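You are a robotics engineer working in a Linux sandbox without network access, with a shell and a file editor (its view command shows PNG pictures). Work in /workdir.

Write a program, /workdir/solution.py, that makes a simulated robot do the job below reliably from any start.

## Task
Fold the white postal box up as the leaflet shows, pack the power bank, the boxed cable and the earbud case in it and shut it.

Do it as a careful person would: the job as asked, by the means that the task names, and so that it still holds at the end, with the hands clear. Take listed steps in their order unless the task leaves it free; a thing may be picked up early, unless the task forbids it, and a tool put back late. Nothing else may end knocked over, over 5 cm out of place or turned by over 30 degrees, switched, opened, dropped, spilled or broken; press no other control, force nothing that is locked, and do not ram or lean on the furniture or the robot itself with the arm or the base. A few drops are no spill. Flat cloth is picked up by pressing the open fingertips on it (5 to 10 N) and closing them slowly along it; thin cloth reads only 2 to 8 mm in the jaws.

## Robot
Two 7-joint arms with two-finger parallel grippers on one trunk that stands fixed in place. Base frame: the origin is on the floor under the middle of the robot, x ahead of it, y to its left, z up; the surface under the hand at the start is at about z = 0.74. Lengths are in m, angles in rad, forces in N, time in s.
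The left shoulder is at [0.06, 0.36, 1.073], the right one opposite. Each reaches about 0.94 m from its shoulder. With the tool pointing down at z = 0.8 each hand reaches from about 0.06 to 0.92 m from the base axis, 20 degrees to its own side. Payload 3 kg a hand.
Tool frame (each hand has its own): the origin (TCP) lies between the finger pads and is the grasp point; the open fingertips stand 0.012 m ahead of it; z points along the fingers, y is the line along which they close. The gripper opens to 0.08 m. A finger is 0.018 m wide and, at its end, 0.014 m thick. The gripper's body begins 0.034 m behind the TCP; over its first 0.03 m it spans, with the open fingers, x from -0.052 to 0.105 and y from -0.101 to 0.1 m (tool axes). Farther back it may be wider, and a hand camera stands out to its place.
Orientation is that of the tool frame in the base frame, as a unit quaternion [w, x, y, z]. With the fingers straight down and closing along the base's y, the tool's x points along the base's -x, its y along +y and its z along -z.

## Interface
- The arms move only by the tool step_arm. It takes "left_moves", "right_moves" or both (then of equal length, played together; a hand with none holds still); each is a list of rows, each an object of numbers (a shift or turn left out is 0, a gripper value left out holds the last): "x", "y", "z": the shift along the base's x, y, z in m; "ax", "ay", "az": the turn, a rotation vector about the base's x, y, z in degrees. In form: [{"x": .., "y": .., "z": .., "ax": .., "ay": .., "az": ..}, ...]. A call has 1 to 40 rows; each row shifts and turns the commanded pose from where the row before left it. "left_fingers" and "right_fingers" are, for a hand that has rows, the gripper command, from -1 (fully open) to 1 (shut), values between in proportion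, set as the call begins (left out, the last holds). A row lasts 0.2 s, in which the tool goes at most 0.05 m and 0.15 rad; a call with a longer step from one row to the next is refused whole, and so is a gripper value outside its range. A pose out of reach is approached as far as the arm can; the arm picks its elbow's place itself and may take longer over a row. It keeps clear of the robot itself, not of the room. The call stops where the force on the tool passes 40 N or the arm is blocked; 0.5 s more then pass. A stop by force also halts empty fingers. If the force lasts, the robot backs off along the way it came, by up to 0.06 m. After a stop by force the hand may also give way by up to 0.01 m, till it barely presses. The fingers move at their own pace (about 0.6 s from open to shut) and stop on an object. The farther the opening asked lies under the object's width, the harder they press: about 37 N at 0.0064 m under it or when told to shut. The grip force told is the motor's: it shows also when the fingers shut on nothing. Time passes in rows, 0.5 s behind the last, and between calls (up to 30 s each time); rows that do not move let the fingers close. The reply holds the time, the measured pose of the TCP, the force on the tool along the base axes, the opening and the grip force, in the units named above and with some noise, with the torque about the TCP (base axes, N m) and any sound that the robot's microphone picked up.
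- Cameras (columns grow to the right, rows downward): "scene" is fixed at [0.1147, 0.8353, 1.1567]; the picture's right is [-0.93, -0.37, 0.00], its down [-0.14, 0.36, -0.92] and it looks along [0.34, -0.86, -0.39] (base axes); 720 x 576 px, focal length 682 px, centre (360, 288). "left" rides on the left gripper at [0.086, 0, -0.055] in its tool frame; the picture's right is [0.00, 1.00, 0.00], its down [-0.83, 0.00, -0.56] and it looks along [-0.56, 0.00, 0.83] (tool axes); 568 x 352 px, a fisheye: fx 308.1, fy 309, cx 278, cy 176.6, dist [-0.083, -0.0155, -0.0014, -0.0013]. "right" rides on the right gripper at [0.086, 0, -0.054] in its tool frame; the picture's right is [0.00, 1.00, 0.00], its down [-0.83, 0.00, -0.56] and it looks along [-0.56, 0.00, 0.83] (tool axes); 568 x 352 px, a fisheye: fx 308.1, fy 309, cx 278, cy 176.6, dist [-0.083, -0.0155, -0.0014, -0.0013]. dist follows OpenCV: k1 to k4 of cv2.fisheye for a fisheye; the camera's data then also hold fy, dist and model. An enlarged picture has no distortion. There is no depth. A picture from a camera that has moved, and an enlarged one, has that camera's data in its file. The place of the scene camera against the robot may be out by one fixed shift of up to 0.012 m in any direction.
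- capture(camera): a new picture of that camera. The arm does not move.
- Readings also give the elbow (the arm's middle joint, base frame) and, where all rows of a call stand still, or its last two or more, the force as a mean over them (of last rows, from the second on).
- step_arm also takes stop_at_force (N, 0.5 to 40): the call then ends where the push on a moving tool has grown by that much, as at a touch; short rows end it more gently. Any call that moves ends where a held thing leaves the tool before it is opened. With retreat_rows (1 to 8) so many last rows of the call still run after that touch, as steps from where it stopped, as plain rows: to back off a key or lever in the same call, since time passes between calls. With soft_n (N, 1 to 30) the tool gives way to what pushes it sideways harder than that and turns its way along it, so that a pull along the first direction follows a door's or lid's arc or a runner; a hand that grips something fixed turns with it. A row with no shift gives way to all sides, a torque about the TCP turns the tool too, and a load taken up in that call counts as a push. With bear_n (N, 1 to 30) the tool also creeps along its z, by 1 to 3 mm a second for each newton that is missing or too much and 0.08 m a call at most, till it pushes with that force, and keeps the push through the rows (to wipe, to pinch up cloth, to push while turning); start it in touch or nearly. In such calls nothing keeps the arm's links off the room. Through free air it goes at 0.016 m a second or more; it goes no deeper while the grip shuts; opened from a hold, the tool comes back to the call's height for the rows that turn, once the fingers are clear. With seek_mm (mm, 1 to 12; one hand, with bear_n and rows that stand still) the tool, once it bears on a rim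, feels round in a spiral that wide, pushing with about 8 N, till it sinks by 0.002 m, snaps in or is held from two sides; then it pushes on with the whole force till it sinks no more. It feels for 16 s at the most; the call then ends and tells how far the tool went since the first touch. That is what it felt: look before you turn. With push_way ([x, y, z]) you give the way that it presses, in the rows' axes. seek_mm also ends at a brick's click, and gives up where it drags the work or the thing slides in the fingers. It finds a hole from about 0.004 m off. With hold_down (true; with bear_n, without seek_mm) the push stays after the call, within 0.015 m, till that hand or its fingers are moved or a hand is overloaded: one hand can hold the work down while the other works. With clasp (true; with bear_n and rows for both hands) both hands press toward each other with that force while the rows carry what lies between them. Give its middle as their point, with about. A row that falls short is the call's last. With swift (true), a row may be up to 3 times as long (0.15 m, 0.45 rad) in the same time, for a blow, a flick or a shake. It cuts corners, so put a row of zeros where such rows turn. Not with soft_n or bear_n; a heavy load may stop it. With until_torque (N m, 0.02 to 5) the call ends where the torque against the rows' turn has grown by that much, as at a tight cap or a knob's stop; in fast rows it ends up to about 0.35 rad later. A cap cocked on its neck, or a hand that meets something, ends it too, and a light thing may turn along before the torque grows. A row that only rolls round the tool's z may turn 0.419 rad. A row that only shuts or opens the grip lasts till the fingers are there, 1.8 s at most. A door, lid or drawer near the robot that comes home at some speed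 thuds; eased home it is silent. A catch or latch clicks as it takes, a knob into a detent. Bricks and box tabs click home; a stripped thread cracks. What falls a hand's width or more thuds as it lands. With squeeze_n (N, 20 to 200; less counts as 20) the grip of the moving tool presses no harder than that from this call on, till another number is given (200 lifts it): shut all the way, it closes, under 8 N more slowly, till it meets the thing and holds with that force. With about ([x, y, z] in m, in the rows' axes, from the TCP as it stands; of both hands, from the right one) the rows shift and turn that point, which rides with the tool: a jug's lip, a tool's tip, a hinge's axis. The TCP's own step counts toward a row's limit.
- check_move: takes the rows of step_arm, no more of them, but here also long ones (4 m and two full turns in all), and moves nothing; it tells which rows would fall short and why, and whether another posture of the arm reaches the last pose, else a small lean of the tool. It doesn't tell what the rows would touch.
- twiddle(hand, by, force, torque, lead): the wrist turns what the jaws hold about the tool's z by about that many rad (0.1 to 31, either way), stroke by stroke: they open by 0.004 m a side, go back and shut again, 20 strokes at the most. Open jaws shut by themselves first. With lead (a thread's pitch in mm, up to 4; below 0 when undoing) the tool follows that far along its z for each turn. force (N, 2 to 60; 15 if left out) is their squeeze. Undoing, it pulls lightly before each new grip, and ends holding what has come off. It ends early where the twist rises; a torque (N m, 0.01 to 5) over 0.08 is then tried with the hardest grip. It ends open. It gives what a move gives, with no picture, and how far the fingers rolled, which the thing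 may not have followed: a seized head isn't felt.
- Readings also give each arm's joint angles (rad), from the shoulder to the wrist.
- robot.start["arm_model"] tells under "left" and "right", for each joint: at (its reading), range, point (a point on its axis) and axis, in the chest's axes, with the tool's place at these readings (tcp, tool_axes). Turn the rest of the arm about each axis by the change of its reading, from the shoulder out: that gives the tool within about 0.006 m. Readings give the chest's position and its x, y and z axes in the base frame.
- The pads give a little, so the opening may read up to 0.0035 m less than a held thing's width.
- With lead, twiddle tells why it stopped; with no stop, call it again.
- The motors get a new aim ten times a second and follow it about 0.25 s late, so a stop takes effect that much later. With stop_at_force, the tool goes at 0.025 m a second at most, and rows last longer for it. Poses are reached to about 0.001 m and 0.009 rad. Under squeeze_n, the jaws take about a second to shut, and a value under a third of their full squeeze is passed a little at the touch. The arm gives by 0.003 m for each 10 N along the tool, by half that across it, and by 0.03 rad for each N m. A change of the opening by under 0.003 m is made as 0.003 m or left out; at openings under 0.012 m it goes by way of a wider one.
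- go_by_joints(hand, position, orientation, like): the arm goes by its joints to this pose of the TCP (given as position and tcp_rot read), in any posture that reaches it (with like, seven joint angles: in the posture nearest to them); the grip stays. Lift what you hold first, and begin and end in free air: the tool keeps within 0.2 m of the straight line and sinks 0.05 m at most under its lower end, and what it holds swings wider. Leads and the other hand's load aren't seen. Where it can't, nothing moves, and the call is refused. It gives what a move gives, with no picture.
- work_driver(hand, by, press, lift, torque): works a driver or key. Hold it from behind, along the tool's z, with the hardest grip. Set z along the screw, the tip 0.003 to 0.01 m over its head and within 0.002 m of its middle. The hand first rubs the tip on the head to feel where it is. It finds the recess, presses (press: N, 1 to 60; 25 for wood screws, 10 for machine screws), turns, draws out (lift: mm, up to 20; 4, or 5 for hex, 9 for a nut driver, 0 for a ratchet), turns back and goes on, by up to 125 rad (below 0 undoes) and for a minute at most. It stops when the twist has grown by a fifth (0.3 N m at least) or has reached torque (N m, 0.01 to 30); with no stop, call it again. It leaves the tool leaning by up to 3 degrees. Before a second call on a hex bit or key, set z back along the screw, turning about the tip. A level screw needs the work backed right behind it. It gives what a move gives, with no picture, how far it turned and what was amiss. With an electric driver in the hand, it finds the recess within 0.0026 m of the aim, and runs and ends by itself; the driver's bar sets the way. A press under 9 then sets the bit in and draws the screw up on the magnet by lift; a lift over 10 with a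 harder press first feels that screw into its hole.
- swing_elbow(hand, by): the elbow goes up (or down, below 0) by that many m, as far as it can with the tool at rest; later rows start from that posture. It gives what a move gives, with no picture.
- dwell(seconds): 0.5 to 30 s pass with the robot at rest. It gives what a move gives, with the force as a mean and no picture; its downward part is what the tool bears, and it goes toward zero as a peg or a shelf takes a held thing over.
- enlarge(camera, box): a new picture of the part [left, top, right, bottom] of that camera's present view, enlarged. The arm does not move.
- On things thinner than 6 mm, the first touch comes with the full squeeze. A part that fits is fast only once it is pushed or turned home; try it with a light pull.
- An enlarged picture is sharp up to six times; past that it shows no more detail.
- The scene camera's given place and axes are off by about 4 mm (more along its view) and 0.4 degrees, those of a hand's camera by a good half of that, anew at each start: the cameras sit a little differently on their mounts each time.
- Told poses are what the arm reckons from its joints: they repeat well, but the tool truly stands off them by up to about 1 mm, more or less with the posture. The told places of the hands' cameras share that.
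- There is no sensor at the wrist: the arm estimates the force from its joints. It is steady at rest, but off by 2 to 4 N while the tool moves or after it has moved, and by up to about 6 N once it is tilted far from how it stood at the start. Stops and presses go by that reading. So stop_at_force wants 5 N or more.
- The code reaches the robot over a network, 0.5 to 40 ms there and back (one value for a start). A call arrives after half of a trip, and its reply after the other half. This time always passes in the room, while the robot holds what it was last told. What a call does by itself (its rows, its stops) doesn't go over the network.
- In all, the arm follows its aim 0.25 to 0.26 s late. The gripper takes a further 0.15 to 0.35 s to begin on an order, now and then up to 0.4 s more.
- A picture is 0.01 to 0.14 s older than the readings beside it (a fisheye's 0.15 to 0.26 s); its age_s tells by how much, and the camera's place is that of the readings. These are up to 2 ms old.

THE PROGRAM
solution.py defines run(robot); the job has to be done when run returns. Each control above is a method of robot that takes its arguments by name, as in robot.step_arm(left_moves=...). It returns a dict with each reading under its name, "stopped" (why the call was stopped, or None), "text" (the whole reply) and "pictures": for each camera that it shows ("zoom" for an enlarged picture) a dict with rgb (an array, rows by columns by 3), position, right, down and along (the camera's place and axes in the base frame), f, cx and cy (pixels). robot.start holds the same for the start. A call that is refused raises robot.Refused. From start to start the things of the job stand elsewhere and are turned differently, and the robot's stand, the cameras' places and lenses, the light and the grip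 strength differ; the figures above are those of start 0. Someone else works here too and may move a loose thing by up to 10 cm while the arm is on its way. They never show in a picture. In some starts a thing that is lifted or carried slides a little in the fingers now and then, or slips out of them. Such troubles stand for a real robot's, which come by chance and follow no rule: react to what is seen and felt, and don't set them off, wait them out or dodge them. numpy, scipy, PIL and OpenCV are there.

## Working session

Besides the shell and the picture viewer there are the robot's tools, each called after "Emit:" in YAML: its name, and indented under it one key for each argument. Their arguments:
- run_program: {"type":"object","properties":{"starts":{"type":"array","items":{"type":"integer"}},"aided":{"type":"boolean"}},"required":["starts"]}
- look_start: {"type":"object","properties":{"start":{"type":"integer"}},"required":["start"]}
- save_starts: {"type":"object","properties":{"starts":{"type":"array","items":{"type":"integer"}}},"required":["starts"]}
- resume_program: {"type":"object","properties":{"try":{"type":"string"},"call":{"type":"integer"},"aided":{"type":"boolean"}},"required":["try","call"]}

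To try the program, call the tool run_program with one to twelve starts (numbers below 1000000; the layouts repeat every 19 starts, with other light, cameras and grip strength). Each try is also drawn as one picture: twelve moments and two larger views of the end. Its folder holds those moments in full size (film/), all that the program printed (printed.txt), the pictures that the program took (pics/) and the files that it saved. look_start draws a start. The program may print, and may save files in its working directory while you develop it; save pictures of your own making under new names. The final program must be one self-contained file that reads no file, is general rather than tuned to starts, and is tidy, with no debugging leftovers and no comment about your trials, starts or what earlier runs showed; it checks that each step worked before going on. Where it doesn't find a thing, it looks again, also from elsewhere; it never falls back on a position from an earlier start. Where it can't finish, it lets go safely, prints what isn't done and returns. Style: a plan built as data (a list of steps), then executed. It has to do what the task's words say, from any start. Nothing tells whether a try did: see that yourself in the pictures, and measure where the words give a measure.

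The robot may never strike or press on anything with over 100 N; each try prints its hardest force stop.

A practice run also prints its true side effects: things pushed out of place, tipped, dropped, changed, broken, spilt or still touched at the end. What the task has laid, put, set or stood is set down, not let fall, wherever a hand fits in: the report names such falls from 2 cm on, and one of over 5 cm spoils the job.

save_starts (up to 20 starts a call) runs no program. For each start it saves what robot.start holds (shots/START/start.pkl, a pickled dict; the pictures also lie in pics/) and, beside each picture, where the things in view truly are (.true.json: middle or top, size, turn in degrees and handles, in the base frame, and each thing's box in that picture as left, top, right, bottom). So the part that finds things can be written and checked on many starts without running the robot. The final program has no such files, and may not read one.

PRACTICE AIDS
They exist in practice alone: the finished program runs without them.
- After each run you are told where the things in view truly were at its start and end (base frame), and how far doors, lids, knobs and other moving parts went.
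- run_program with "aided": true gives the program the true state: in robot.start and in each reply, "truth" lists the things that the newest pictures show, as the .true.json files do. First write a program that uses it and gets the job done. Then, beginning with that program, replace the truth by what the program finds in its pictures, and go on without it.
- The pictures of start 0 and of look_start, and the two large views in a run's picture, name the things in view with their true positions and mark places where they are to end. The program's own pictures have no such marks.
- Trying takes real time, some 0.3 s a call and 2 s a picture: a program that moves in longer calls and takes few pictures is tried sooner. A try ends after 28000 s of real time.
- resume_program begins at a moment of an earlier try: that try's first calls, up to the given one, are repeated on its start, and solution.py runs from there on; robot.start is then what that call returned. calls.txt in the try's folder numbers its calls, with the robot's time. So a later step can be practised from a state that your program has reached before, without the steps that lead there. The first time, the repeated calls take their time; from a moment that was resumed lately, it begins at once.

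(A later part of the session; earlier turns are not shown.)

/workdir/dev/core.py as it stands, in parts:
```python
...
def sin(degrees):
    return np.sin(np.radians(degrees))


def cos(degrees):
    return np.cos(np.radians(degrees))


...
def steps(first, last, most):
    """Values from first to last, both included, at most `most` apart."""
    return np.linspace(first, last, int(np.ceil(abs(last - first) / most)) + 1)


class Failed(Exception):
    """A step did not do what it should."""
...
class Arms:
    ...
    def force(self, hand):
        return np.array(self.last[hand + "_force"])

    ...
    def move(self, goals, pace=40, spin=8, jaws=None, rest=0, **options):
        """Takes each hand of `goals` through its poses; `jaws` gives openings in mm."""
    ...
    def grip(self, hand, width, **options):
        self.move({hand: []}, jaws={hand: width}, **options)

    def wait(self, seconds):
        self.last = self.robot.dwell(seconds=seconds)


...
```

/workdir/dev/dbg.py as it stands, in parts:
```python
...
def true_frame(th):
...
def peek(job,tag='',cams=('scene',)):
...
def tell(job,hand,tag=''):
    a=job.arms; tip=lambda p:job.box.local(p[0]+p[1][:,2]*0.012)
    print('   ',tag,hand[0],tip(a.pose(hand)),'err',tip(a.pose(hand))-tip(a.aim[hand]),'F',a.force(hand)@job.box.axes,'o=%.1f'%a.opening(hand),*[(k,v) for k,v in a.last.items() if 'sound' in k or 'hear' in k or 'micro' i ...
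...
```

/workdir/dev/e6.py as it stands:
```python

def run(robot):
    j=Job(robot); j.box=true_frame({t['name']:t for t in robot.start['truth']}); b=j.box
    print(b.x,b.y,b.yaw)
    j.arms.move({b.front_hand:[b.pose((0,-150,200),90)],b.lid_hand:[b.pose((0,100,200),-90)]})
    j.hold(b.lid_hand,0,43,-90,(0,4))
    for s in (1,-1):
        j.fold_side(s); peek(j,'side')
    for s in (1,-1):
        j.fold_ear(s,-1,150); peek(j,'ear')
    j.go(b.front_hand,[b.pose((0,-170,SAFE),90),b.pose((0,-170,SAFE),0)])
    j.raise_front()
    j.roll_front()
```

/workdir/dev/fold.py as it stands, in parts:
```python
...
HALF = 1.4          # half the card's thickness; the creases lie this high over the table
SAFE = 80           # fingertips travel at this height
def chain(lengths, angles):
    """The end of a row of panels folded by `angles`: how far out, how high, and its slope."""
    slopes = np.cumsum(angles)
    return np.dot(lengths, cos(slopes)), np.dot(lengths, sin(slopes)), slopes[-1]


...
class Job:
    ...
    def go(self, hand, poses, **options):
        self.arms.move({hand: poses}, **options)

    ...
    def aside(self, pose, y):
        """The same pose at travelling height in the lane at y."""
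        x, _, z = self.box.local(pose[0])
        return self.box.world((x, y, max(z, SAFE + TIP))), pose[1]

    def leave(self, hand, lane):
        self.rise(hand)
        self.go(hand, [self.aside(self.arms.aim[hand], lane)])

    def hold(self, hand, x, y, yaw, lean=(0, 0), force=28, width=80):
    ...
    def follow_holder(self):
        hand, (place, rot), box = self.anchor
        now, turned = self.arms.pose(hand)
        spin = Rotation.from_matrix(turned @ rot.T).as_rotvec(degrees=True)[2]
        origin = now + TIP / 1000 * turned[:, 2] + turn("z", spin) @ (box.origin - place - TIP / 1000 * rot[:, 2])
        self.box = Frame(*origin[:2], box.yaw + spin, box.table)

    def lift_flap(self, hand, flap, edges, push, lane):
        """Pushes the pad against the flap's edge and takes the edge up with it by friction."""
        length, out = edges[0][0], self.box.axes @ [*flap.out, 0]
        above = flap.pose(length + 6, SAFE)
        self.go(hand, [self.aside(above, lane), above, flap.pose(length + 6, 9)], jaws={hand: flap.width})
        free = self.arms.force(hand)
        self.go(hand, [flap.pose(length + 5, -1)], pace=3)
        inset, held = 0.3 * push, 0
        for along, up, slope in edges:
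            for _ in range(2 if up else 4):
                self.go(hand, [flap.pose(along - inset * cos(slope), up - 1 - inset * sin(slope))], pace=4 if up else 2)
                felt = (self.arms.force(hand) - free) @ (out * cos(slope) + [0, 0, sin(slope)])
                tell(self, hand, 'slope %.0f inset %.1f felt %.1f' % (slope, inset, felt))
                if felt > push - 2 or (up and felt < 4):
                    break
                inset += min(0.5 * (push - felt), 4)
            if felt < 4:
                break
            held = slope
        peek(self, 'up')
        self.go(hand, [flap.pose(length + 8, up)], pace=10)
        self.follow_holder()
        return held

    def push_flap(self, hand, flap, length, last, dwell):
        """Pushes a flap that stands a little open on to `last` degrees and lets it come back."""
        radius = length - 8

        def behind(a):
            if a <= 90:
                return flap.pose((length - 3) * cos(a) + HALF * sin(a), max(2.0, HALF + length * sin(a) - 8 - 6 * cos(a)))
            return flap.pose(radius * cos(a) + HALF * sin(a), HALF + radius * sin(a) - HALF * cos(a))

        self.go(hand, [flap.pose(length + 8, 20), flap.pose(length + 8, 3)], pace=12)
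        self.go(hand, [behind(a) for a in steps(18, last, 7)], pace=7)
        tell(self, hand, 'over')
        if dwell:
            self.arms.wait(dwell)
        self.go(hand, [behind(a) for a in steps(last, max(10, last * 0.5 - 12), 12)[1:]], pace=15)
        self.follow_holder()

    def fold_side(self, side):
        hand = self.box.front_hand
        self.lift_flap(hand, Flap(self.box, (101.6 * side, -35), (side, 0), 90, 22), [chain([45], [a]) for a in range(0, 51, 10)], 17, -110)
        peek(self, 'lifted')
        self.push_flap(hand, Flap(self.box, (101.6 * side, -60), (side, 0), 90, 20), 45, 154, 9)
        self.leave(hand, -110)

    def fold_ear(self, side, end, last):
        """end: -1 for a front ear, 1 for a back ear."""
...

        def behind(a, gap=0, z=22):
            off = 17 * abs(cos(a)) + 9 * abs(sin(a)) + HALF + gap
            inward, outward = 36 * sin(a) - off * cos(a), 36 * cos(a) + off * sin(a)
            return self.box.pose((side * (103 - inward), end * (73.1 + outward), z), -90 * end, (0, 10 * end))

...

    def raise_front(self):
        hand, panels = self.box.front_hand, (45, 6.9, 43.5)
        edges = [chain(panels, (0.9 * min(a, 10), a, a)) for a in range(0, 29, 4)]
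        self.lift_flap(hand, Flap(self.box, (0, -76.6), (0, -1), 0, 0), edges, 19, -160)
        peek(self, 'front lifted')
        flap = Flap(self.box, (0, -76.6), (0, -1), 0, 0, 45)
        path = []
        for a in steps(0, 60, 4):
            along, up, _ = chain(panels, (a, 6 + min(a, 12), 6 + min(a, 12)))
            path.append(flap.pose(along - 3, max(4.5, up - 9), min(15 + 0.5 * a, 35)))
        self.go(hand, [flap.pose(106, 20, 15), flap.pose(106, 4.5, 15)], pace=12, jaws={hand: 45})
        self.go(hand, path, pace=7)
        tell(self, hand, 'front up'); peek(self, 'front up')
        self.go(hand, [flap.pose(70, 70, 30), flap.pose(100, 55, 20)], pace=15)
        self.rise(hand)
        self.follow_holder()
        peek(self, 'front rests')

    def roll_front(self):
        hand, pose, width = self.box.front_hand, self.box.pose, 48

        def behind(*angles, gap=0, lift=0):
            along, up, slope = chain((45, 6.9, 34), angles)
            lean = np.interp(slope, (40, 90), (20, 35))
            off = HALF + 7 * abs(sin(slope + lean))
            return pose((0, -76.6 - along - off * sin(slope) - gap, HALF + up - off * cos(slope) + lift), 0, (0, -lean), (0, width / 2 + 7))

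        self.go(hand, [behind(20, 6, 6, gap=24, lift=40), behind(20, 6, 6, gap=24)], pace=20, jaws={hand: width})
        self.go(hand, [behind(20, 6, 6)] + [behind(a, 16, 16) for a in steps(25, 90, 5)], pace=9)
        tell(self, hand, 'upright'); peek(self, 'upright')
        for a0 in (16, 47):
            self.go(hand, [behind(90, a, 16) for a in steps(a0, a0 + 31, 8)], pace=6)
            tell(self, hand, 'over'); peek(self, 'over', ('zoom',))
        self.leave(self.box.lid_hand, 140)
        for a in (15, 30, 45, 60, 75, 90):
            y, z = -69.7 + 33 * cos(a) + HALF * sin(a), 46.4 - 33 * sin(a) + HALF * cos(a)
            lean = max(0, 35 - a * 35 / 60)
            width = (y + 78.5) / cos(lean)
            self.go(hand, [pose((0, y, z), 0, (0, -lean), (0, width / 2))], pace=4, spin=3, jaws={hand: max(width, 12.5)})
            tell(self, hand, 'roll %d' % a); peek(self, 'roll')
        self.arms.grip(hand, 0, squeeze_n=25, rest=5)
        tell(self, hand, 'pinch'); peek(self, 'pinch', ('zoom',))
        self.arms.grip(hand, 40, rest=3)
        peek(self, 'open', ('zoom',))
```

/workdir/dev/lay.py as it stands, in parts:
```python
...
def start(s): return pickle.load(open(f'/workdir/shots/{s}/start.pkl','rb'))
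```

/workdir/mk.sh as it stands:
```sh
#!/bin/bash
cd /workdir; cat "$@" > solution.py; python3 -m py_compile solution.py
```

```bash
cd /workdir && python3 - <<'EOF'
s=open('dev/fold.py').read()
i=s.index('    def roll_front')
s=s[:i]+'''    def insist(self, hand, pose, **options):
        """Goes on to the pose where the card, slipping under the finger, ends the move early."""
        for _ in range(3):
            try:
                return self.go(hand, [pose], **options)
            except Failed as stop:
                print('   !!', stop)
                trouble = stop
        raise trouble

    def roll_front(self):
        hand, pose, width = self.box.front_hand, self.box.pose, 48

        def behind(wall, top, inner, reach, gap=0, lift=0):
            along, up, slope = chain((45, 6.9, reach), (wall, top, inner))
            lean = np.interp(slope, (40, 90), (20, 35))
            off = HALF + 7 * abs(sin(slope + lean))
            return pose((0, -76.6 - along - off * sin(slope) - gap, HALF + up - off * cos(slope) + lift), 0, (0, -lean), (0, width / 2 + 7))

        self.go(hand, [behind(20, 6, 6, 30, gap=24, lift=40), behind(20, 6, 6, 30, gap=24)], pace=20, jaws={hand: width})
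        self.go(hand, [behind(20, 6, 6, 30)] + [behind(a, 12, 12, np.interp(a, (25, 90), (30, 12))) for a in steps(25, 90, 5)], pace=7)
        tell(self, hand, 'upright'); peek(self, 'upright', ('scene',))
        for top, inner, reach in ((30, 20, 13), (50, 20, 16), (70, 25, 20), (90, 30, 25), (100, 35, 28)):
            self.insist(hand, behind(92, top, inner, reach), pace=3)
            tell(self, hand, 'over'); peek(self, 'over', ('scene',))
        self.leave(self.box.lid_hand, 140)
        for a in (50, 62, 75, 85):
            reach = np.interp(a, (40, 90), (24, 33))
            y, z = -69.7 + reach * cos(a) + HALF * sin(a), 45 - reach * sin(a) + HALF * cos(a)
            lean = np.interp(a, (35, 75), (35, 0))
            width = max((y + 79.5) / cos(lean), 15)
            self.insist(hand, pose((0, y, z), 0, (0, -lean), (0, width / 2)), pace=3, spin=3, jaws={hand: width})
            tell(self, hand, 'roll %d' % a); peek(self, 'roll', (hand,))
        self.arms.grip(hand, 0, squeeze_n=25, rest=5)
        tell(self, hand, 'pinch'); peek(self, 'pinch', (hand,))
        self.arms.grip(hand, 40, rest=3)
        peek(self, 'open', (hand, 'zoom'))
'''
s=s.replace("90, 20), 45, 154, 9)","90, 20), 45, 168, 6)").replace("                tell(self, hand, 'slope %.0f inset %.1f felt %.1f' % (slope, inset, felt))\n","").replace("tell(self, hand, 'over')\n        if dwell","tell(self, hand, 'over'); peek(self, 'over')\n        if dwell")
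open('dev/fold.py','w').write(s)
s=open('dev/e6.py').read().replace("(0,4))","(0,4),width=66)")
open('dev/e6.py','w').write(s)
EOF
./mk.sh dev/core.py dev/dbg.py dev/fold.py dev/e6.py
```

```text
(no output)
```

Emit:
run_program:
  starts: [5]
  aided: true

```text
start 5: the program crashed; ended at 80 s after 56 calls; force stops 1, the hardest at 40 N; side effects: post box is still touched; post box right front ear is still touched; picture: runs/027_start5/film.png
truly, at the start (base frame, m): white postal box middle [0.451, 0.046, 0.741], turned 2.0 degrees; power bank middle [0.5, 0.49, 0.75], turned 94.0 degrees; white postal box inside top [0.451, 0.047, 0.743], turned 2.0 degrees; boxed cable middle [0.575, -0.237, 0.75], turned 54.0 degrees; earbud case middle [0.457, -0.36, 0.75], turned -166.0 degrees; white postal box right lid wing middle [0.558, 0.246, 0.741], turned to 0.0 degrees (shut 90.0, open 0.0); box leaflet middle [0.844, 0.251, 0.873], turned -95.0 degrees; white postal box inner wall middle [0.457, -0.105, 0.741], turned to 0.0 degrees (shut 90.0, open 0.0); white postal box right back ear middle [0.572, 0.149, 0.741], turned to 0.0 degrees (shut 90.0, open 0.0); white postal box wall top middle [0.456, -0.079, 0.741], turned to -0.0 degrees (shut 90.0, open 0.0); white postal box right front ear middle [0.579, -0.052, 0.741], turned to -0.0 degrees (shut 90.0, open 0.0); white postal box front wall middle [0.455, -0.054, 0.741], turned to -0.0 degrees (shut 90.0, open 0.0); white postal box lid middle [0.444, 0.239, 0.741], turned to 0.0 degrees (shut 90.0, open 0.0); white postal box lid flap middle [0.441, 0.328, 0.741], turned to 0.0 degrees (shut 90.0, open 0.0); white postal box back wall middle [0.448, 0.145, 0.741], turned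 to -0.0 degrees (shut 90.0, open 0.0); white postal box right side middle [0.575, 0.05, 0.741], turned to 0.0 degrees (shut 90.0, open 0.0)
truly, at the end (base frame, m): white postal box middle [0.469, 0.051, 0.742], turned 3.0 degrees; power bank middle [0.5, 0.49, 0.75], turned 94.0 degrees; white postal box inside top [0.469, 0.052, 0.743], turned 3.0 degrees; boxed cable middle [0.575, -0.237, 0.75], turned 54.0 degrees; white postal box right front ear middle [0.574, -0.046, 0.764], turned to 0.1 degrees (shut 90.0, open 0.0); white postal box back wall middle [0.464, 0.15, 0.742], turned to -0.1 degrees (shut 90.0, open 0.0); white postal box left side middle [0.368, 0.046, 0.764], turned to 92.7 degrees (shut 90.0, open 0.0); white postal box left back ear middle [0.348, 0.138, 0.765], turned to -40.1 degrees (shut 90.0, open 0.0); white postal box wall top middle [0.475, -0.074, 0.742], turned to 0.0 degrees (shut 90.0, open 0.0); white postal box front wall middle [0.473, -0.048, 0.742], turned to 0.3 degrees (shut 90.0, open 0.0); white postal box inner wall middle [0.476, -0.1, 0.742], turned to 0.0 degrees (shut 90.0, open 0.0); white postal box right side middle [0.569, 0.055, 0.764], turned to 92.3 degrees (shut 90.0, open 0.0); white postal box right back ear middle [0.581, 0.149, 0.765], turned to -38.5 degrees (shut 90.0, open 0.0); white postal box lid middle [0.46, 0.244, 0.742], turned to 0.0 degrees (shut 90.0, open 0.0); white postal box left front ear middle [0.354, -0.05, 0.765], turned to -40.0 degrees (shut 90.0, open 0.0); white postal box left lid wing middle [0.345, 0.241, 0.742], turned to -0.0 degrees (shut 90.0, open 0.0)
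truly, parts that move: white postal box right lid wing turns from 90 (shut) to 0 (open) degrees: 0 at the start, 0 to 0 on the way, -0 at the end; white postal box inner wall turns from 90 (shut) to 0 (open) degrees: 0 at the start, 0 to 0 on the way, 0 at the end; white postal box right back ear turns from 90 (shut) to 0 (open) degrees: 0 at the start, -71.2 to 0 on the way, -38.5 at the end; white postal box wall top turns from 90 (shut) to 0 (open) degrees: -0 at the start, -0 to -0 on the way, 0 at the end; white postal box right front ear turns from 90 (shut) to 0 (open) degrees: -0 at the start, -71.2 to 0.1 on the way, 0.1 at the end; white postal box front wall turns from 90 (shut) to 0 (open) degrees: -0 at the start, -0 to 0.3 on the way, 0.3 at the end; white postal box lid turns from 90 (shut) to 0 (open) degrees: 0 at the start, -0.1 to 0 on the way, 0 at the end; white postal box lid flap turns from 90 (shut) to 0 (open) degrees: 0 at the start, 0 to 0 on the way, 0 at the end
0.451077624807255 0.045550736176194484 2.0141324223966377
    hold l [ 0.2 42.5  3.6] err [ 2.5 -1.2 11.2] F [-1.2  1.7 27.3] o=65.9
  ## up t=24 (array([-4.1, -0.4,  1. ]), 1.0, 0) rside=39
  ## lifted t=25 (array([-0.2,  0.1,  1. ]), 1.0, 0) rside=15
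    over r [ 32.3 -53.1  26.7] err [ 6.5 -1.1 11.6] F [ 1.2 -1.9 22.1] o=79.9
  ## over t=32 (array([0.8, 0. , 1. ]), 1.0, 0) rfear=-21 rside=145 rbear=-21
  ## side t=43 (array([0. , 0.3, 1. ]), 1.0, 0) rfear=-38 rside=92 rbear=-38
  ## up t=57 (array([11.1,  4. ,  1. ]), 4.0, 0) lside=26 rside=92 rbear=-38 rfear=-38
  ## lifted t=59 (array([2.8, 1.2, 1. ]), 4.0, 0) lside=8 rside=92 rbear=-38 rfear=-38
    over r [-27.7 -52.6  24.5] err [-1.9 -0.5  9.4] F [-9.3  1.2 26.2] o=79.9
  ## over t=66 (array([1.8, 1.3, 1. ]), 4.0, 0) lfear=-31 lside=149 lbear=-31 rside=92 rbear=-38 rfear=-38
  ## side t=76 (array([2.9, 0.4, 1. ]), 4.0, 0) lfear=-40 lside=93 rside=92 lbear=-40 rbear=-38 rfear=-38
Traceback (most recent call last):
  File "solution.py", line 347, in run
    j.fold_ear(s,-1,150); peek(j,'ear')
    ~~~~~~~~~~^^^^^^^^^^
  File "solution.py", line 278, in fold_ear
    self.go(hand, [behind(a) for a in steps(0, last, 10)], pace=9)
    ~~~~~~~^^^^^^^^^^^^^^^^^^^^^^^^^^^^^^^^^^^^^^^^^^^^^^^^^^^^^^^
  File "solution.py", line 184, in go
    self.arms.move({hand: poses}, **options)
    ~~~~~~~~~~~~~~^^^^^^^^^^^^^^^^^^^^^^^^^^
  File "solution.py", line 84, in move
    raise Failed("the arm stopped: %s" % trouble)
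<run_path>.Failed: the arm stopped: stopped in row 5 (right hand): the force on the tool passed its limit at 40 N (the readings are from after the stop); the commanded pose is now the measured one
```

```bash
cd /workdir && sed -i 's/90, 20), 45, 168, 6)/90, 20), 45, 152, 28)/' dev/fold.py && sed -i 's/(0,4),width=66)/(0,4))/' dev/e6.py && ./mk.sh dev/core.py dev/dbg.py dev/fold.py dev/e6.py
```

```text
(no output)
```

Emit:
run_program:
  starts: [5]
  aided: true

```text
start 5: the program crashed; ended at 196 s after 106 calls; force stops 3, the hardest at 44 N; side effects: post box inner is still touched; picture: runs/028_start5/film.png
truly, at the start (base frame, m): white postal box middle [0.451, 0.046, 0.741], turned 2.0 degrees; power bank middle [0.5, 0.49, 0.75], turned 94.0 degrees; white postal box inside top [0.451, 0.047, 0.743], turned 2.0 degrees; boxed cable middle [0.575, -0.237, 0.75], turned 54.0 degrees; earbud case middle [0.457, -0.36, 0.75], turned -166.0 degrees; white postal box right lid wing middle [0.558, 0.246, 0.741], turned to 0.0 degrees (shut 90.0, open 0.0); box leaflet middle [0.844, 0.251, 0.873], turned -95.0 degrees; white postal box inner wall middle [0.457, -0.105, 0.741], turned to 0.0 degrees (shut 90.0, open 0.0); white postal box right back ear middle [0.572, 0.149, 0.741], turned to 0.0 degrees (shut 90.0, open 0.0); white postal box wall top middle [0.456, -0.079, 0.741], turned to -0.0 degrees (shut 90.0, open 0.0); white postal box right front ear middle [0.579, -0.052, 0.741], turned to -0.0 degrees (shut 90.0, open 0.0); white postal box front wall middle [0.455, -0.054, 0.741], turned to -0.0 degrees (shut 90.0, open 0.0); white postal box lid middle [0.444, 0.239, 0.741], turned to 0.0 degrees (shut 90.0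, open 0.0); white postal box lid flap middle [0.441, 0.328, 0.741], turned to 0.0 degrees (shut 90.0, open 0.0); white postal box back wall middle [0.448, 0.145, 0.741], turned to -0.0 degrees (shut 90.0, open 0.0); white postal box right side middle [0.575, 0.05, 0.741], turned to 0.0 degrees (shut 90.0, open 0.0)
truly, at the end (base frame, m): white postal box middle [0.46, 0.052, 0.741], turned 6.0 degrees; power bank middle [0.5, 0.49, 0.75], turned 94.0 degrees; white postal box inside top [0.46, 0.054, 0.743], turned 6.0 degrees; boxed cable middle [0.575, -0.237, 0.75], turned 54.0 degrees; white postal box wall top middle [0.467, -0.021, 0.79], turned to 18.3 degrees (shut 90.0, open 0.0); white postal box front wall middle [0.467, -0.023, 0.764], turned to 91.7 degrees (shut 90.0, open 0.0); white postal box inner wall middle [0.465, 0.002, 0.793], turned to 69.0 degrees (shut 90.0, open 0.0); white postal box back wall middle [0.451, 0.151, 0.742], turned to 0.0 degrees (shut 90.0, open 0.0); white postal box right front ear middle [0.544, -0.009, 0.769], turned to 98.2 degrees (shut 90.0, open 0.0); white postal box right side middle [0.565, 0.062, 0.764], turned to 79.9 degrees (shut 90.0, open 0.0); white postal box left front ear middle [0.347, -0.061, 0.743], turned to 0.0 degrees (shut 90.0, open 0.0); white postal box left side middle [0.337, 0.04, 0.743], turned to 4.4 degrees (shut 90.0, open 0.0); white postal box right back ear middle [0.56, 0.161, 0.763], turned to -8.9 degrees (shut 90.0, open 0.0); white postal box left back ear middle [0.327, 0.139, 0.743], turned to 0.0 degrees (shut 90.0, open 0.0); white postal box lid middle [0.442, 0.245, 0.742], turned to -0.0 degrees (shut 90.0, open 0.0); white postal box left lid wing middle [0.328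, 0.237, 0.742], turned to 0.0 degrees (shut 90.0, open 0.0)
truly, parts that move: white postal box right lid wing turns from 90 (shut) to 0 (open) degrees: 0 at the start, 0 to 0 on the way, 0 at the end; white postal box inner wall turns from 90 (shut) to 0 (open) degrees: 0 at the start, 0 to 71.3 on the way, 69 at the end; white postal box right back ear turns from 90 (shut) to 0 (open) degrees: 0 at the start, -21.2 to 0 on the way, -8.9 at the end; white postal box wall top turns from 90 (shut) to 0 (open) degrees: -0 at the start, -0 to 18.3 on the way, 18.3 at the end; white postal box right front ear turns from 90 (shut) to 0 (open) degrees: -0 at the start, -21.2 to 128.8 on the way, 98.2 at the end; white postal box front wall turns from 90 (shut) to 0 (open) degrees: -0 at the start, -0.1 to 92.5 on the way, 91.7 at the end; white postal box lid turns from 90 (shut) to 0 (open) degrees: 0 at the start, -0.1 to 0 on the way, -0 at the end; white postal box lid flap turns from 90 (shut) to 0 (open) degrees: 0 at the start, 0 to 0 on the way, 0 at the end
[4.9, 2.5, 1. ]), 5.0, 0) iwall=21 wtop=4 fwall=21 rside=79 rbear=-9 lside=4 rfear=73
    upright r [   0.1 -101.7   50.2] err [ 0.1 -1.4  1.9] F [-4.1 -1.3  6.6] o=48.2
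  ## upright t=186 (array([4.9, 2.5, 1. ]), 5.0, 0) wtop=15 iwall=47 fwall=72 rfear=84 rside=77 rbear=-9 lside=4
    over r [ -0.2 -88.6  47.4] err [-0.2 -1.   3.6] F [-4.  -1.2  8.5] o=48.6
  ## over t=188 (array([4.9, 2.5, 1. ]), 5.0, 0) wtop=16 iwall=49 fwall=82 rfear=87 rside=77 rbear=-9 lside=4
    over r [ -0.5 -80.9  45.5] err [-0.5 -0.1  4.4] F [-3.9 -0.3 11. ] o=49.0
  ## over t=189 (array([4.9, 2.5, 1. ]), 5.0, 0) wtop=17 fwall=89 iwall=51 rfear=91 rside=77 rbear=-9 lside=4
    over r [ -0.4 -76.7  40.1] err [-0.4 -3.4  5.8] F [-6.8 -8.4 15.9] o=48.2
  ## over t=190 (array([4.9, 2.5, 1. ]), 5.0, 0) wtop=17 fwall=91 iwall=71 rfear=94 rside=78 rbear=-9 lside=4
   !! the arm stopped: stopped in row 5 (right hand): the force on the tool passed its limit at 42 N (the readings are from after the stop); the commanded pose is now the measured one
   !! the arm stopped: stopped in row 7 (right hand): the force on the tool passed its limit at 44 N (the readings are from after the stop); the commanded pose is now the measured one
   !! the arm stopped: stopped in row 7 (right hand): the force on the tool passed its limit at 44 N (the readings are from after the stop); the commanded pose is now the measured one
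Traceback (most recent call last):
  File "solution.py", line 350, in run
    j.roll_front()
    ~~~~~~~~~~~~^^
  File "solution.py", line 324, in roll_front
    self.insist(hand, behind(92, top, inner, reach), pace=3)
    ~~~~~~~~~~~^^^^^^^^^^^^^^^^^^^^^^^^^^^^^^^^^^^^^^^^^^^^^
  File "solution.py", line 309, in insist
    raise trouble
  File "solution.py", line 305, in insist
    return self.go(hand, [pose], **options)
           ~~~~~~~^^^^^^^^^^^^^^^^^^^^^^^^^
  File "solution.py", line 184, in go
    self.arms.move({hand: poses}, **options)
    ~~~~~~~~~~~~~~^^^^^^^^^^^^^^^^^^^^^^^^^^
  File "solution.py", line 84, in move
    raise Failed("the arm stopped: %s" % trouble)
<run_path>.Failed: the arm stopped: stopped in row 7 (right hand): the force on the tool passed its limit at 44 N (the readings are from after the stop); the commanded pose is now the measured one
```

```bash
cd /workdir && head -30 runs/028_start5/printed.txt | cut -c1-200
```

```text
0.451077624807255 0.045550736176194484 2.0141324223966377
    hold l [-0.1 42.4  3.5] err [ 1.9 -1.1 11.1] F [-2.1  3.9 28. ] o=79.9
  ## up t=24 (array([-4.1, -0.4,  1. ]), 1.0, 0) rside=40
  ## lifted t=25 (array([0.3, 0.1, 1. ]), 1.0, 0) rside=15
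    over r [ 35.1 -53.5  30.1] err [ 5.3 -1.5  5.5] F [ 7.5 -0.   8.9] o=79.9
  ## over t=32 (array([1.3, 0. , 1. ]), 1.0, 0) rfear=-9 rside=140 rbear=-9
  ## side t=64 (array([-0.3, -0.3,  1. ]), 1.0, 0) rfear=-9 rside=86 rbear=-9
  ## up t=80 (array([10.8,  5.5,  1. ]), 5.0, 0) lside=4 rside=86 rbear=-9 rfear=-9
  ## lifted t=81 (array([4.2, 3.1, 1. ]), 5.0, 0) lside=4 rside=86 rbear=-9 rfear=-9
    over r [-29.4 -54.5  24.3] err [ 0.4 -2.5 -0.3] F [-0.3  1.  -1. ] o=79.9
  ## over t=88 (array([3.2, 2.2, 1. ]), 5.0, 0) lside=4 rside=86 rbear=-9 rfear=-9
  ## side t=121 (array([4.2, 2.4, 1. ]), 5.0, 0) rside=86 rbear=-9 lside=4 rfear=-9
  ## ear t=135 (array([4.2, 2.4, 1. ]), 5.0, 0) rfear=73 rside=84 rbear=-9 lside=4
  ## ear t=150 (array([4.2, 2.4, 1. ]), 5.0, 0) rside=84 rbear=-9 lside=4 rfear=73
  ## up t=169 (array([4.3, 5.4, 1. ]), 5.0, 0) iwall=49 wtop=11 rfear=73 rside=84 rbear=-9 lside=4
  ## front lifted t=171 (array([4.9, 2.6, 1. ]), 5.0, 0) iwall=21 wtop=3 rside=84 rfear=73 rbear=-9 lside=4
    front up r [  0.6 -77.4  93.5] err [ 0.6 -2.8  0.6] F [ 1.2 -2.2  0.7] o=45.4
  ## front up t=177 (array([4.9, 1.6, 1. ]), 5.0, 0) iwall=43 wtop=14 fwall=51 rfear=78 rside=79 rbear=-9 lside=4
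  ## front rests t=180 (array([4.9, 2.5, 1. ]), 5.0, 0) iwall=21 wtop=4 fwall=21 rside=79 rbear=-9 lside=4 rfear=73
    upright r [   0.1 -101.7   50.2] err [ 0.1 -1.4  1.9] F [-4.1 -1.3  6.6] o=48.2
  ## upright t=186 (array([4.9, 2.5, 1. ]), 5.0, 0) wtop=15 iwall=47 fwall=72 rfear=84 rside=77 rbear=-9 lside=4
    over r [ -0.2 -88.6  47.4] err [-0.2 -1.   3.6] F [-4.  -1.2  8.5] o=48.6
  ## over t=188 (array([4.9, 2.5, 1. ]), 5.0, 0) wtop=16 iwall=49 fwall=82 rfear=87 rside=77 rbear=-9 lside=4
    over r [ -0.5 -80.9  45.5] err [-0.5 -0.1  4.4] F [-3.9 -0.3 11. ] o=49.0
  ## over t=189 (array([4.9, 2.5, 1. ]), 5.0, 0) wtop=17 fwall=89 iwall=51 rfear=91 rside=77 rbear=-9 lside=4
    over r [ -0.4 -76.7  40.1] err [-0.4 -3.4  5.8] F [-6.8 -8.4 15.9] o=48.2
  ## over t=190 (array([4.9, 2.5, 1. ]), 5.0, 0) wtop=17 fwall=91 iwall=71 rfear=94 rside=78 rbear=-9 lside=4
   !! the arm stopped: stopped in row 5 (right hand): the force on the tool passed its limit at 42 N (the readings are from after the stop); the commanded pose is now the measured one
   !! the arm stopped: stopped in row 7 (right hand): the force on the tool passed its limit at 44 N (the readings are from after the stop); the commanded pose is now the measured one
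   !! the arm stopped: stopped in row 7 (right hand): the force on the tool passed its limit at 44 N (the readings are from after the stop); the commanded pose is now the measured one
```

View /workdir/runs/028_start5/film.png

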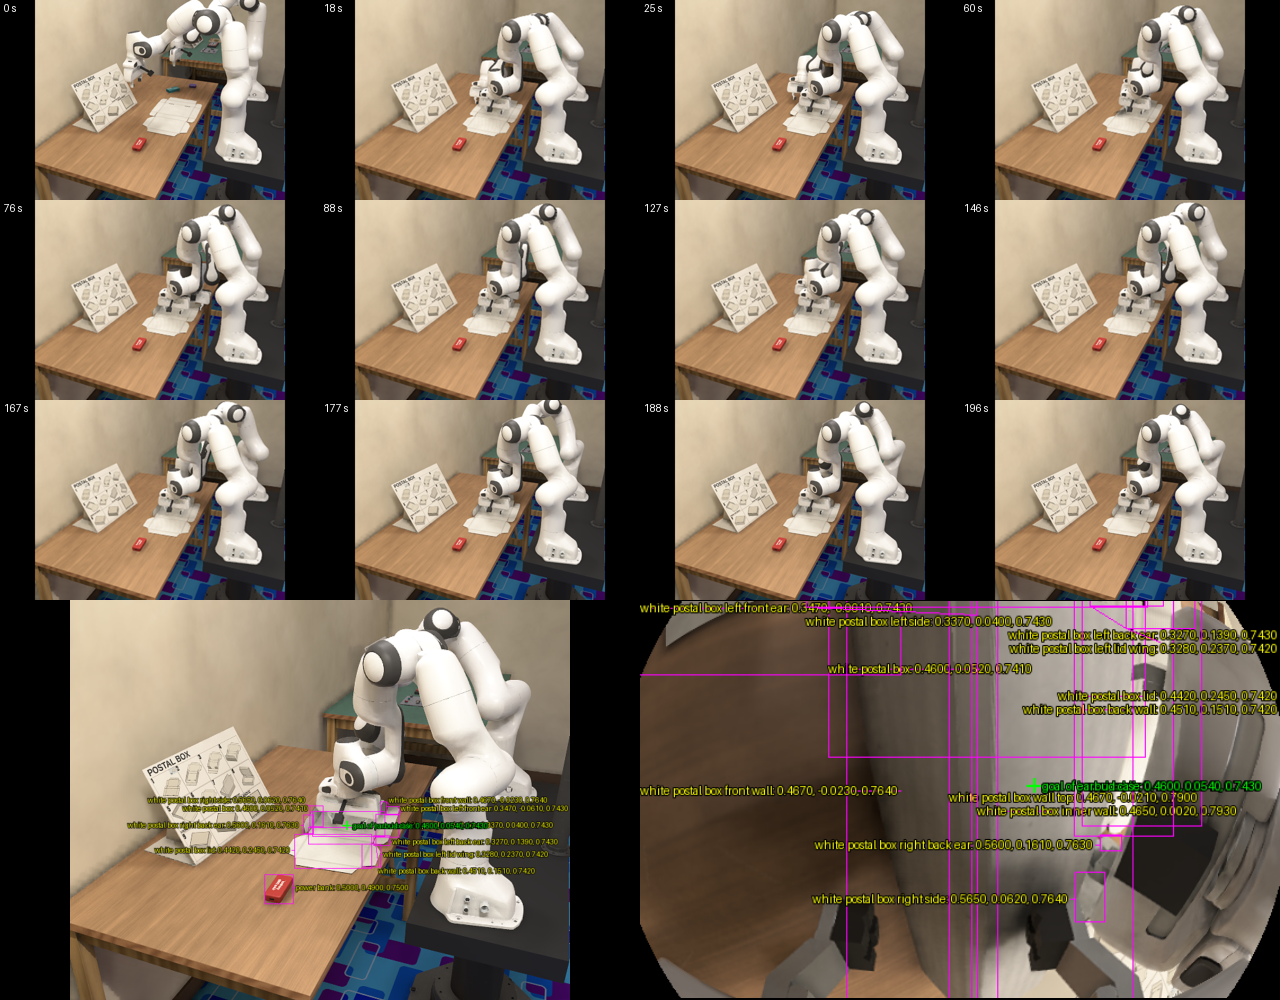

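```bash
cd /workdir && sed -n 18,40p runs/028_start5/calls.txt | tr '\n' ';'; cat dev/kin.py
```

```text
18 22.8 s step_arm;19 23.7 s step_arm;20 23.8 s capture;21 25.1 s step_arm;22 25.1 s capture;23 26.7 s step_arm;24 31.7 s step_arm;25 31.7 s capture;26 60.3 s dwell;27 62.4 s step_arm;28 63.4 s step_arm;29 64.5 s step_arm;30 64.5 s capture;31 67.4 s step_arm;32 68.8 s step_arm;33 70.5 s step_arm;34 71.4 s step_arm;35 72.2 s step_arm;36 72.9 s step_arm;37 73.9 s step_arm;38 74.6 s step_arm;39 75.6 s step_arm;40 76.3 s step_arm;import pickle,numpy as np
from scipy.spatial.transform import Rotation as R
from scipy.optimize import least_squares
M=pickle.load(open('/workdir/runs/013_start18/log.pkl','rb'))[0]
CH=np.array([0,0,1.073])
def fk(h,q):
    m=M[h]; Rm=np.eye(3); t=np.zeros(3); pts=[];axs=[]
    for i in range(7):
        p=np.array(m['point'][i]); a=np.array(m['axis'][i]); a=a/np.linalg.norm(a)
        pts.append(Rm@p+t+CH); axs.append(Rm@a)
        r=R.from_rotvec(a*(q[i]-m['at'][i])).as_matrix()
        t=Rm@(p-r@p)+t; Rm=Rm@r
    return np.array(pts),np.array(axs),Rm@np.array(m['tcp'])+t+CH,Rm@np.array(m['tool_axes']).T
def ik(h,pose,like,w=0.02):
    like=np.array(like,float); lo,hi=np.array(M[h]['range']).T
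    def f(q,w):
        _,_,p,r=fk(h,q)
        return np.r_[(p-pose[0])*5,R.from_matrix(r@pose[1].T).as_rotvec(),w*(q-like)]
    s=least_squares(f,np.clip(like,lo+1e-3,hi-1e-3),bounds=(lo,hi),args=(w,))
    like=s.x; s=least_squares(f,s.x,bounds=(lo,hi),args=(0.002,))
    return s.x,np.linalg.norm(s.fun[:6])
def seg(a,b,c,d):
    s=np.linspace(0,1,25)[:,None]; P=a+(b-a)*s; Q=c+(d-c)*s
    return np.linalg.norm(P[:,None]-Q[None],axis=2).min()
def segs(h,q):
    pts,axs,p,r=fk(h,q); z=r[:,2]
    top=p-0.207*z
    return dict(fore=(pts[3],pts[4]),w6=(pts[4]-0.03*axs[5],pts[4]+0.03*axs[5]),l7=(top-0.03*z,p-0.11*z),hand=(p-0.065*z-0.07*r[:,1],p-0.065*z+0.07*r[:,1]))
def dists(ql,qr):
    A=segs('left',ql);B=segs('right',qr)
    return {(a,b):seg(*A[a],*B[b]) for a in A for b in B}
if __name__=='__main__':
    np.set_printoptions(precision=3,suppress=True,linewidth=200)
    log=pickle.load(open('/workdir/runs/013_start18/log.pkl','rb'))[1]
    for i,l in enumerate(log):
        if 'left' not in l['goal'] and len(l['goal']['right']) and l['goal']['right'][-1][0][1]>l['aim0']['right'][0][1]:
            d=dists(l['q']['left'],l['q']['right']); k=sorted(d,key=d.get)[:4]
            print(i,'guard' if any('reach' in e for e in l['extra']) else 'force','%2.0f'%np.linalg.norm(l['F']['right']),[(a+'-'+b,int(1000*d[a,b])) for a,b in k])
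    q,e=ik('right',(np.array([.55,-.03,.76]),np.diag([-1.,1,-1])),[.5,.5,0,2,0,.7,0]);print(q,e)
    d=dists([0.778,0.532,0.056,2.3,-0.087,0.309,-0.592],[0.897,0.597,-0.361,2.201,1.276,0.574,-2.189]);print([(a+'-'+b,int(1000*d[a,b])) for a,b in sorted(d,key=d.get)[:4]])
def swivel(h,q):
    pts,_,_,_=fk(h,q); u=pts[4]-pts[0]; u/=np.linalg.norm(u); e=pts[3]-pts[0]; e-=u*(e@u)
    up=np.array([0,0,1.])-u*u[2]; up/=np.linalg.norm(up); out=np.cross(up,u)*(1 if h=='left' else -1)
    return np.degrees(np.arctan2(e@out,e@up))
def iks(h,pose,sw,like):
    lo,hi=np.array(M[h]['range']).T
    def f(q):
        _,_,p,r=fk(h,q)
        return np.r_[(p-pose[0])*5,R.from_matrix(r@pose[1].T).as_rotvec(),0.1*np.radians(swivel(h,q)-sw)]
    s=least_squares(f,np.clip(like,lo+1e-3,hi-1e-3),bounds=(lo,hi))
    return s.x,np.linalg.norm(s.fun[:6])
RAD=dict(hand=42,l7=53,w6=55,fore=60)
def margin(ql,qr):
    d=dists(ql,qr); m={k:1000*v-RAD[k[0]]-RAD[k[1]] for k,v in d.items()}; k=min(m,key=m.get); return m[k],k
```

```bash
cd /workdir && python3 - <<'EOF'
s=open('dev/fold.py').read()
i=s.index('    def lift_flap'); k=s.index('    def push_flap')
s=s[:i]+'''    def lift_flap(self, hand, flap, edges, push, lane):
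        """Pushes the pad against the flap's edge and takes the edge up with it by friction. A lift
        that slips still leaves the edge a little raised, so that the next one grips better."""
        length = edges[0][0]
        above = flap.pose(length + 7, SAFE)
        self.go(hand, [self.aside(above, lane), above], jaws={hand: flap.width})
        for _ in range(4):
            flap.box = self.box
            out = self.box.axes @ [*flap.out, 0]
            self.go(hand, [flap.pose(length + 7, 9)], pace=20)
            free = self.arms.force(hand)
            self.go(hand, [flap.pose(length + 6, -1)], pace=3)
            inset = 0.25 * push
            for along, up, slope in edges:
                for _ in range(2 if up else 5):
                    self.go(hand, [flap.pose(along - inset * cos(slope), up - 1 - inset * sin(slope))], pace=4 if up else 2)
                    felt = (self.arms.force(hand) - free) @ (out * cos(slope) + [0, 0, sin(slope)])
                    tell(self, hand, 'slope %.0f inset %.1f felt %.1f' % (slope, inset, felt)); tell(self, self.anchor[0], '      ')
                    if felt > push - 1.5 or (up and felt < 4):
                        break
                    inset += min(0.45 * (push - felt), 3)
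                if felt < 4:
                    break
            peek(self, 'up')
            self.go(hand, [flap.pose(length + 9, max(up, 9))], pace=10)
            self.follow_holder()
            flap.box = self.box
            if felt >= 4:
                return
        raise Failed("the flap slips off the finger")

'''+s[k:]
s=s.replace("(101.6 * side, -35), (side, 0), 90, 22), [chain([45], [a]) for a in range(0, 51, 10)], 17, -110)","(101.6 * side, -25), (side, 0), 90, 22), [chain([45], [a]) for a in (0, 8, 16, 24, 32)], 15, -110)")
s=s.replace("45, 152, 28)","45, 157, 20)")
i=s.index('        def behind(a, gap=0, z=22)'); k=s.index('    def raise_front')
s=s[:i]+'''        def behind(a, gap=0, lift=0):
            z, inward_lean = np.interp(a, (60, last), (20, 9)), np.interp(a, (80, 130), (0, 14))
            off = np.interp(inward_lean, (0, 14), (18, 14)) * abs(cos(a)) + 9 * abs(sin(a)) + HALF + gap
            inward, outward = 36 * sin(a) - off * cos(a), 36 * cos(a) + off * sin(a)
            return self.box.pose((side * (102 - inward), end * (73.1 + outward), z + lift), -90 * end, (-side * inward_lean, 10 * end))

        self.go(hand, [behind(-25, 10, SAFE - 20), behind(-25, 10)], jaws={hand: 0})
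        self.go(hand, [behind(a) for a in steps(-25, last, 10)], pace=9)
        peek(self, 'ear over')
        self.arms.wait(4)
        self.go(hand, [behind(a, 0, np.interp(a, (60, last), (-11, 0))) for a in steps(last, 60, 15)[1:]], pace=15)
        self.leave(hand, 110 * end)

'''+s[k:]
open('dev/fold.py','w').write(s)
open('dev/e6.py','w').write('''
def run(robot):
    j=Job(robot); j.box=true_frame({t['name']:t for t in robot.start['truth']}); b=j.box
    print(b.x,b.y,b.yaw)
    j.arms.move({b.front_hand:[b.pose((0,-150,200),90)],b.lid_hand:[b.pose((0,100,200),-90)]})
    j.hold(b.lid_hand,0,36,-90,(0,4),force=31)
    for s in (1,-1):
        j.fold_side(s); peek(j,'side')
    for s in (1,-1):
        j.fold_ear(s,-1,155); peek(j,'ear')
''')
EOF
sed -i 's/(101.6 \* side, -60), (side, 0), 90, 20)/(101.6 * side, -64), (side, 0), 90, 20)/' dev/fold.py; ./mk.sh dev/core.py dev/dbg.py dev/fold.py dev/e6.py
```

```text
(no output)
```

Emit:
run_program:
  starts: [5]
  aided: true

```text
start 5: the program crashed; ended at 14 s after 8 calls; force stops 0; side effects: post box is still touched; picture: runs/029_start5/film.png
truly, at the start (base frame, m): white postal box middle [0.451, 0.046, 0.741], turned 2.0 degrees; power bank middle [0.5, 0.49, 0.75], turned 94.0 degrees; white postal box inside top [0.451, 0.047, 0.743], turned 2.0 degrees; boxed cable middle [0.575, -0.237, 0.75], turned 54.0 degrees; earbud case middle [0.457, -0.36, 0.75], turned -166.0 degrees; white postal box right lid wing middle [0.558, 0.246, 0.741], turned to 0.0 degrees (shut 90.0, open 0.0); box leaflet middle [0.844, 0.251, 0.873], turned -95.0 degrees; white postal box inner wall middle [0.457, -0.105, 0.741], turned to 0.0 degrees (shut 90.0, open 0.0); white postal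 box right back ear middle [0.572, 0.149, 0.741], turned to 0.0 degrees (shut 90.0, open 0.0); white postal box wall top middle [0.456, -0.079, 0.741], turned to -0.0 degrees (shut 90.0, open 0.0); white postal box right front ear middle [0.579, -0.052, 0.741], turned to -0.0 degrees (shut 90.0, open 0.0); white postal box front wall middle [0.455, -0.054, 0.741], turned to -0.0 degrees (shut 90.0, open 0.0); white postal box lid middle [0.444, 0.239, 0.741], turned to 0.0 degrees (shut 90.0, open 0.0); white postal box lid flap middle [0.441, 0.328, 0.741], turned to 0.0 degrees (shut 90.0, open 0.0); white postal box back wall middle [0.448, 0.145, 0.741], turned to -0.0 degrees (shut 90.0, open 0.0); white postal box right side middle [0.575, 0.05, 0.741], turned to 0.0 degrees (shut 90.0, open 0.0)
truly, at the end (base frame, m): white postal box middle [0.451, 0.046, 0.741], turned 2.0 degrees; power bank middle [0.5, 0.49, 0.75], turned 94.0 degrees; white postal box inside top [0.451, 0.048, 0.743], turned 2.0 degrees; boxed cable middle [0.575, -0.237, 0.75], turned 54.0 degrees; white postal box right side middle [0.575, 0.05, 0.742], turned to 0.0 degrees (shut 90.0, open 0.0); white postal box back wall middle [0.447, 0.145, 0.741], turned to 0.0 degrees (shut 90.0, open 0.0); white postal box right front ear middle [0.578, -0.051, 0.742], turned to 0.0 degrees (shut 90.0, open 0.0); white postal box right back ear middle [0.571, 0.149, 0.742], turned to 0.0 degrees (shut 90.0, open 0.0); white postal box left side middle [0.327, 0.042, 0.742], turned to 0.0 degrees (shut 90.0, open 0.0); white postal box front wall middle [0.454, -0.053, 0.742], turned to 0.0 degrees (shut 90.0, open 0.0); white postal box left back ear middle [0.323, 0.14, 0.742], turned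 to 0.0 degrees (shut 90.0, open 0.0); white postal box wall top middle [0.455, -0.079, 0.742], turned to -0.0 degrees (shut 90.0, open 0.0); white postal box lid middle [0.444, 0.239, 0.742], turned to -0.0 degrees (shut 90.0, open 0.0); white postal box inner wall middle [0.456, -0.104, 0.742], turned to -0.0 degrees (shut 90.0, open 0.0); white postal box left front ear middle [0.33, -0.06, 0.742], turned to 0.0 degrees (shut 90.0, open 0.0); white postal box right lid wing middle [0.558, 0.246, 0.742], turned to 0.0 degrees (shut 90.0, open 0.0)
truly, parts that move: white postal box right lid wing turns from 90 (shut) to 0 (open) degrees: 0 at the start, 0 to 0 on the way, 0 at the end; white postal box inner wall turns from 90 (shut) to 0 (open) degrees: 0 at the start, 0 to 0 on the way, -0 at the end; white postal box right back ear turns from 90 (shut) to 0 (open) degrees: 0 at the start, 0 to 0 on the way, 0 at the end; white postal box wall top turns from 90 (shut) to 0 (open) degrees: -0 at the start, -0 to -0 on the way, -0 at the end; white postal box right front ear turns from 90 (shut) to 0 (open) degrees: -0 at the start, -0 to -0 on the way, 0 at the end; white postal box front wall turns from 90 (shut) to 0 (open) degrees: -0 at the start, -0 to -0 on the way, 0 at the end; white postal box lid turns from 90 (shut) to 0 (open) degrees: 0 at the start, 0 to 0 on the way, -0 at the end; white postal box lid flap turns from 90 (shut) to 0 (open) degrees: 0 at the start, 0 to 0 on the way, 0 at the end
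0.451077624807255 0.045550736176194484 2.0141324223966377
    hold l [ 0.  35.7  3.5] err [ 2.8 -1.2 12.3] F [ 0.8  2.5 29.6] o=79.9
Traceback (most recent call last):
  File "solution.py", line 355, in run
    j.fold_side(s); peek(j,'side')
    ~~~~~~~~~~~^^^
  File "solution.py", line 271, in fold_side
    self.lift_flap(hand, Flap(self.box, (101.6 * side, -25), (side, 0), 90, 22), [chain([45], [a]) for a in (0, 8, 16, 24, 32)], 15, -110)
    ~~~~~~~~~~~~~~^^^^^^^^^^^^^^^^^^^^^^^^^^^^^^^^^^^^^^^^^^^^^^^^^^^^^^^^^^^^^^^^^^^^^^^^^^^^^^^^^^^^^^^^^^^^^^^^^^^^^^^^^^^^^^^^^^^^^^^^
  File "solution.py", line 230, in lift_flap
    self.go(hand, [flap.pose(length + 7, 9)], pace=20)
    ~~~~~~~^^^^^^^^^^^^^^^^^^^^^^^^^^^^^^^^^^^^^^^^^^^
  File "solution.py", line 184, in go
    self.arms.move({hand: poses}, **options)
    ~~~~~~~~~~~~~~^^^^^^^^^^^^^^^^^^^^^^^^^^
  File "solution.py", line 84, in move
    raise Failed("the arm stopped: %s" % trouble)
<run_path>.Failed: the arm stopped: stopped in row 4 (right hand): the arm was blocked; the commanded pose is now the measured one
```

```bash
cd /workdir && cat runs/029_start5/printed.txt | cut -c1-170 | head -60
```

```text
0.451077624807255 0.045550736176194484 2.0141324223966377
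    hold l [ 0.  35.7  3.5] err [ 2.8 -1.2 12.3] F [ 0.8  2.5 29.6] o=79.9
Traceback (most recent call last):
  File "solution.py", line 355, in run
    j.fold_side(s); peek(j,'side')
    ~~~~~~~~~~~^^^
  File "solution.py", line 271, in fold_side
    self.lift_flap(hand, Flap(self.box, (101.6 * side, -25), (side, 0), 90, 22), [chain([45], [a]) for a in (0, 8, 16, 24, 32)], 15, -110)
    ~~~~~~~~~~~~~~^^^^^^^^^^^^^^^^^^^^^^^^^^^^^^^^^^^^^^^^^^^^^^^^^^^^^^^^^^^^^^^^^^^^^^^^^^^^^^^^^^^^^^^^^^^^^^^^^^^^^^^^^^^^^^^^^^^^^^^^
  File "solution.py", line 230, in lift_flap
    self.go(hand, [flap.pose(length + 7, 9)], pace=20)
    ~~~~~~~^^^^^^^^^^^^^^^^^^^^^^^^^^^^^^^^^^^^^^^^^^^
  File "solution.py", line 184, in go
    self.arms.move({hand: poses}, **options)
    ~~~~~~~~~~~~~~^^^^^^^^^^^^^^^^^^^^^^^^^^
  File "solution.py", line 84, in move
    raise Failed("the arm stopped: %s" % trouble)
<run_path>.Failed: the arm stopped: stopped in row 4 (right hand): the arm was blocked; the commanded pose is now the measured one
```

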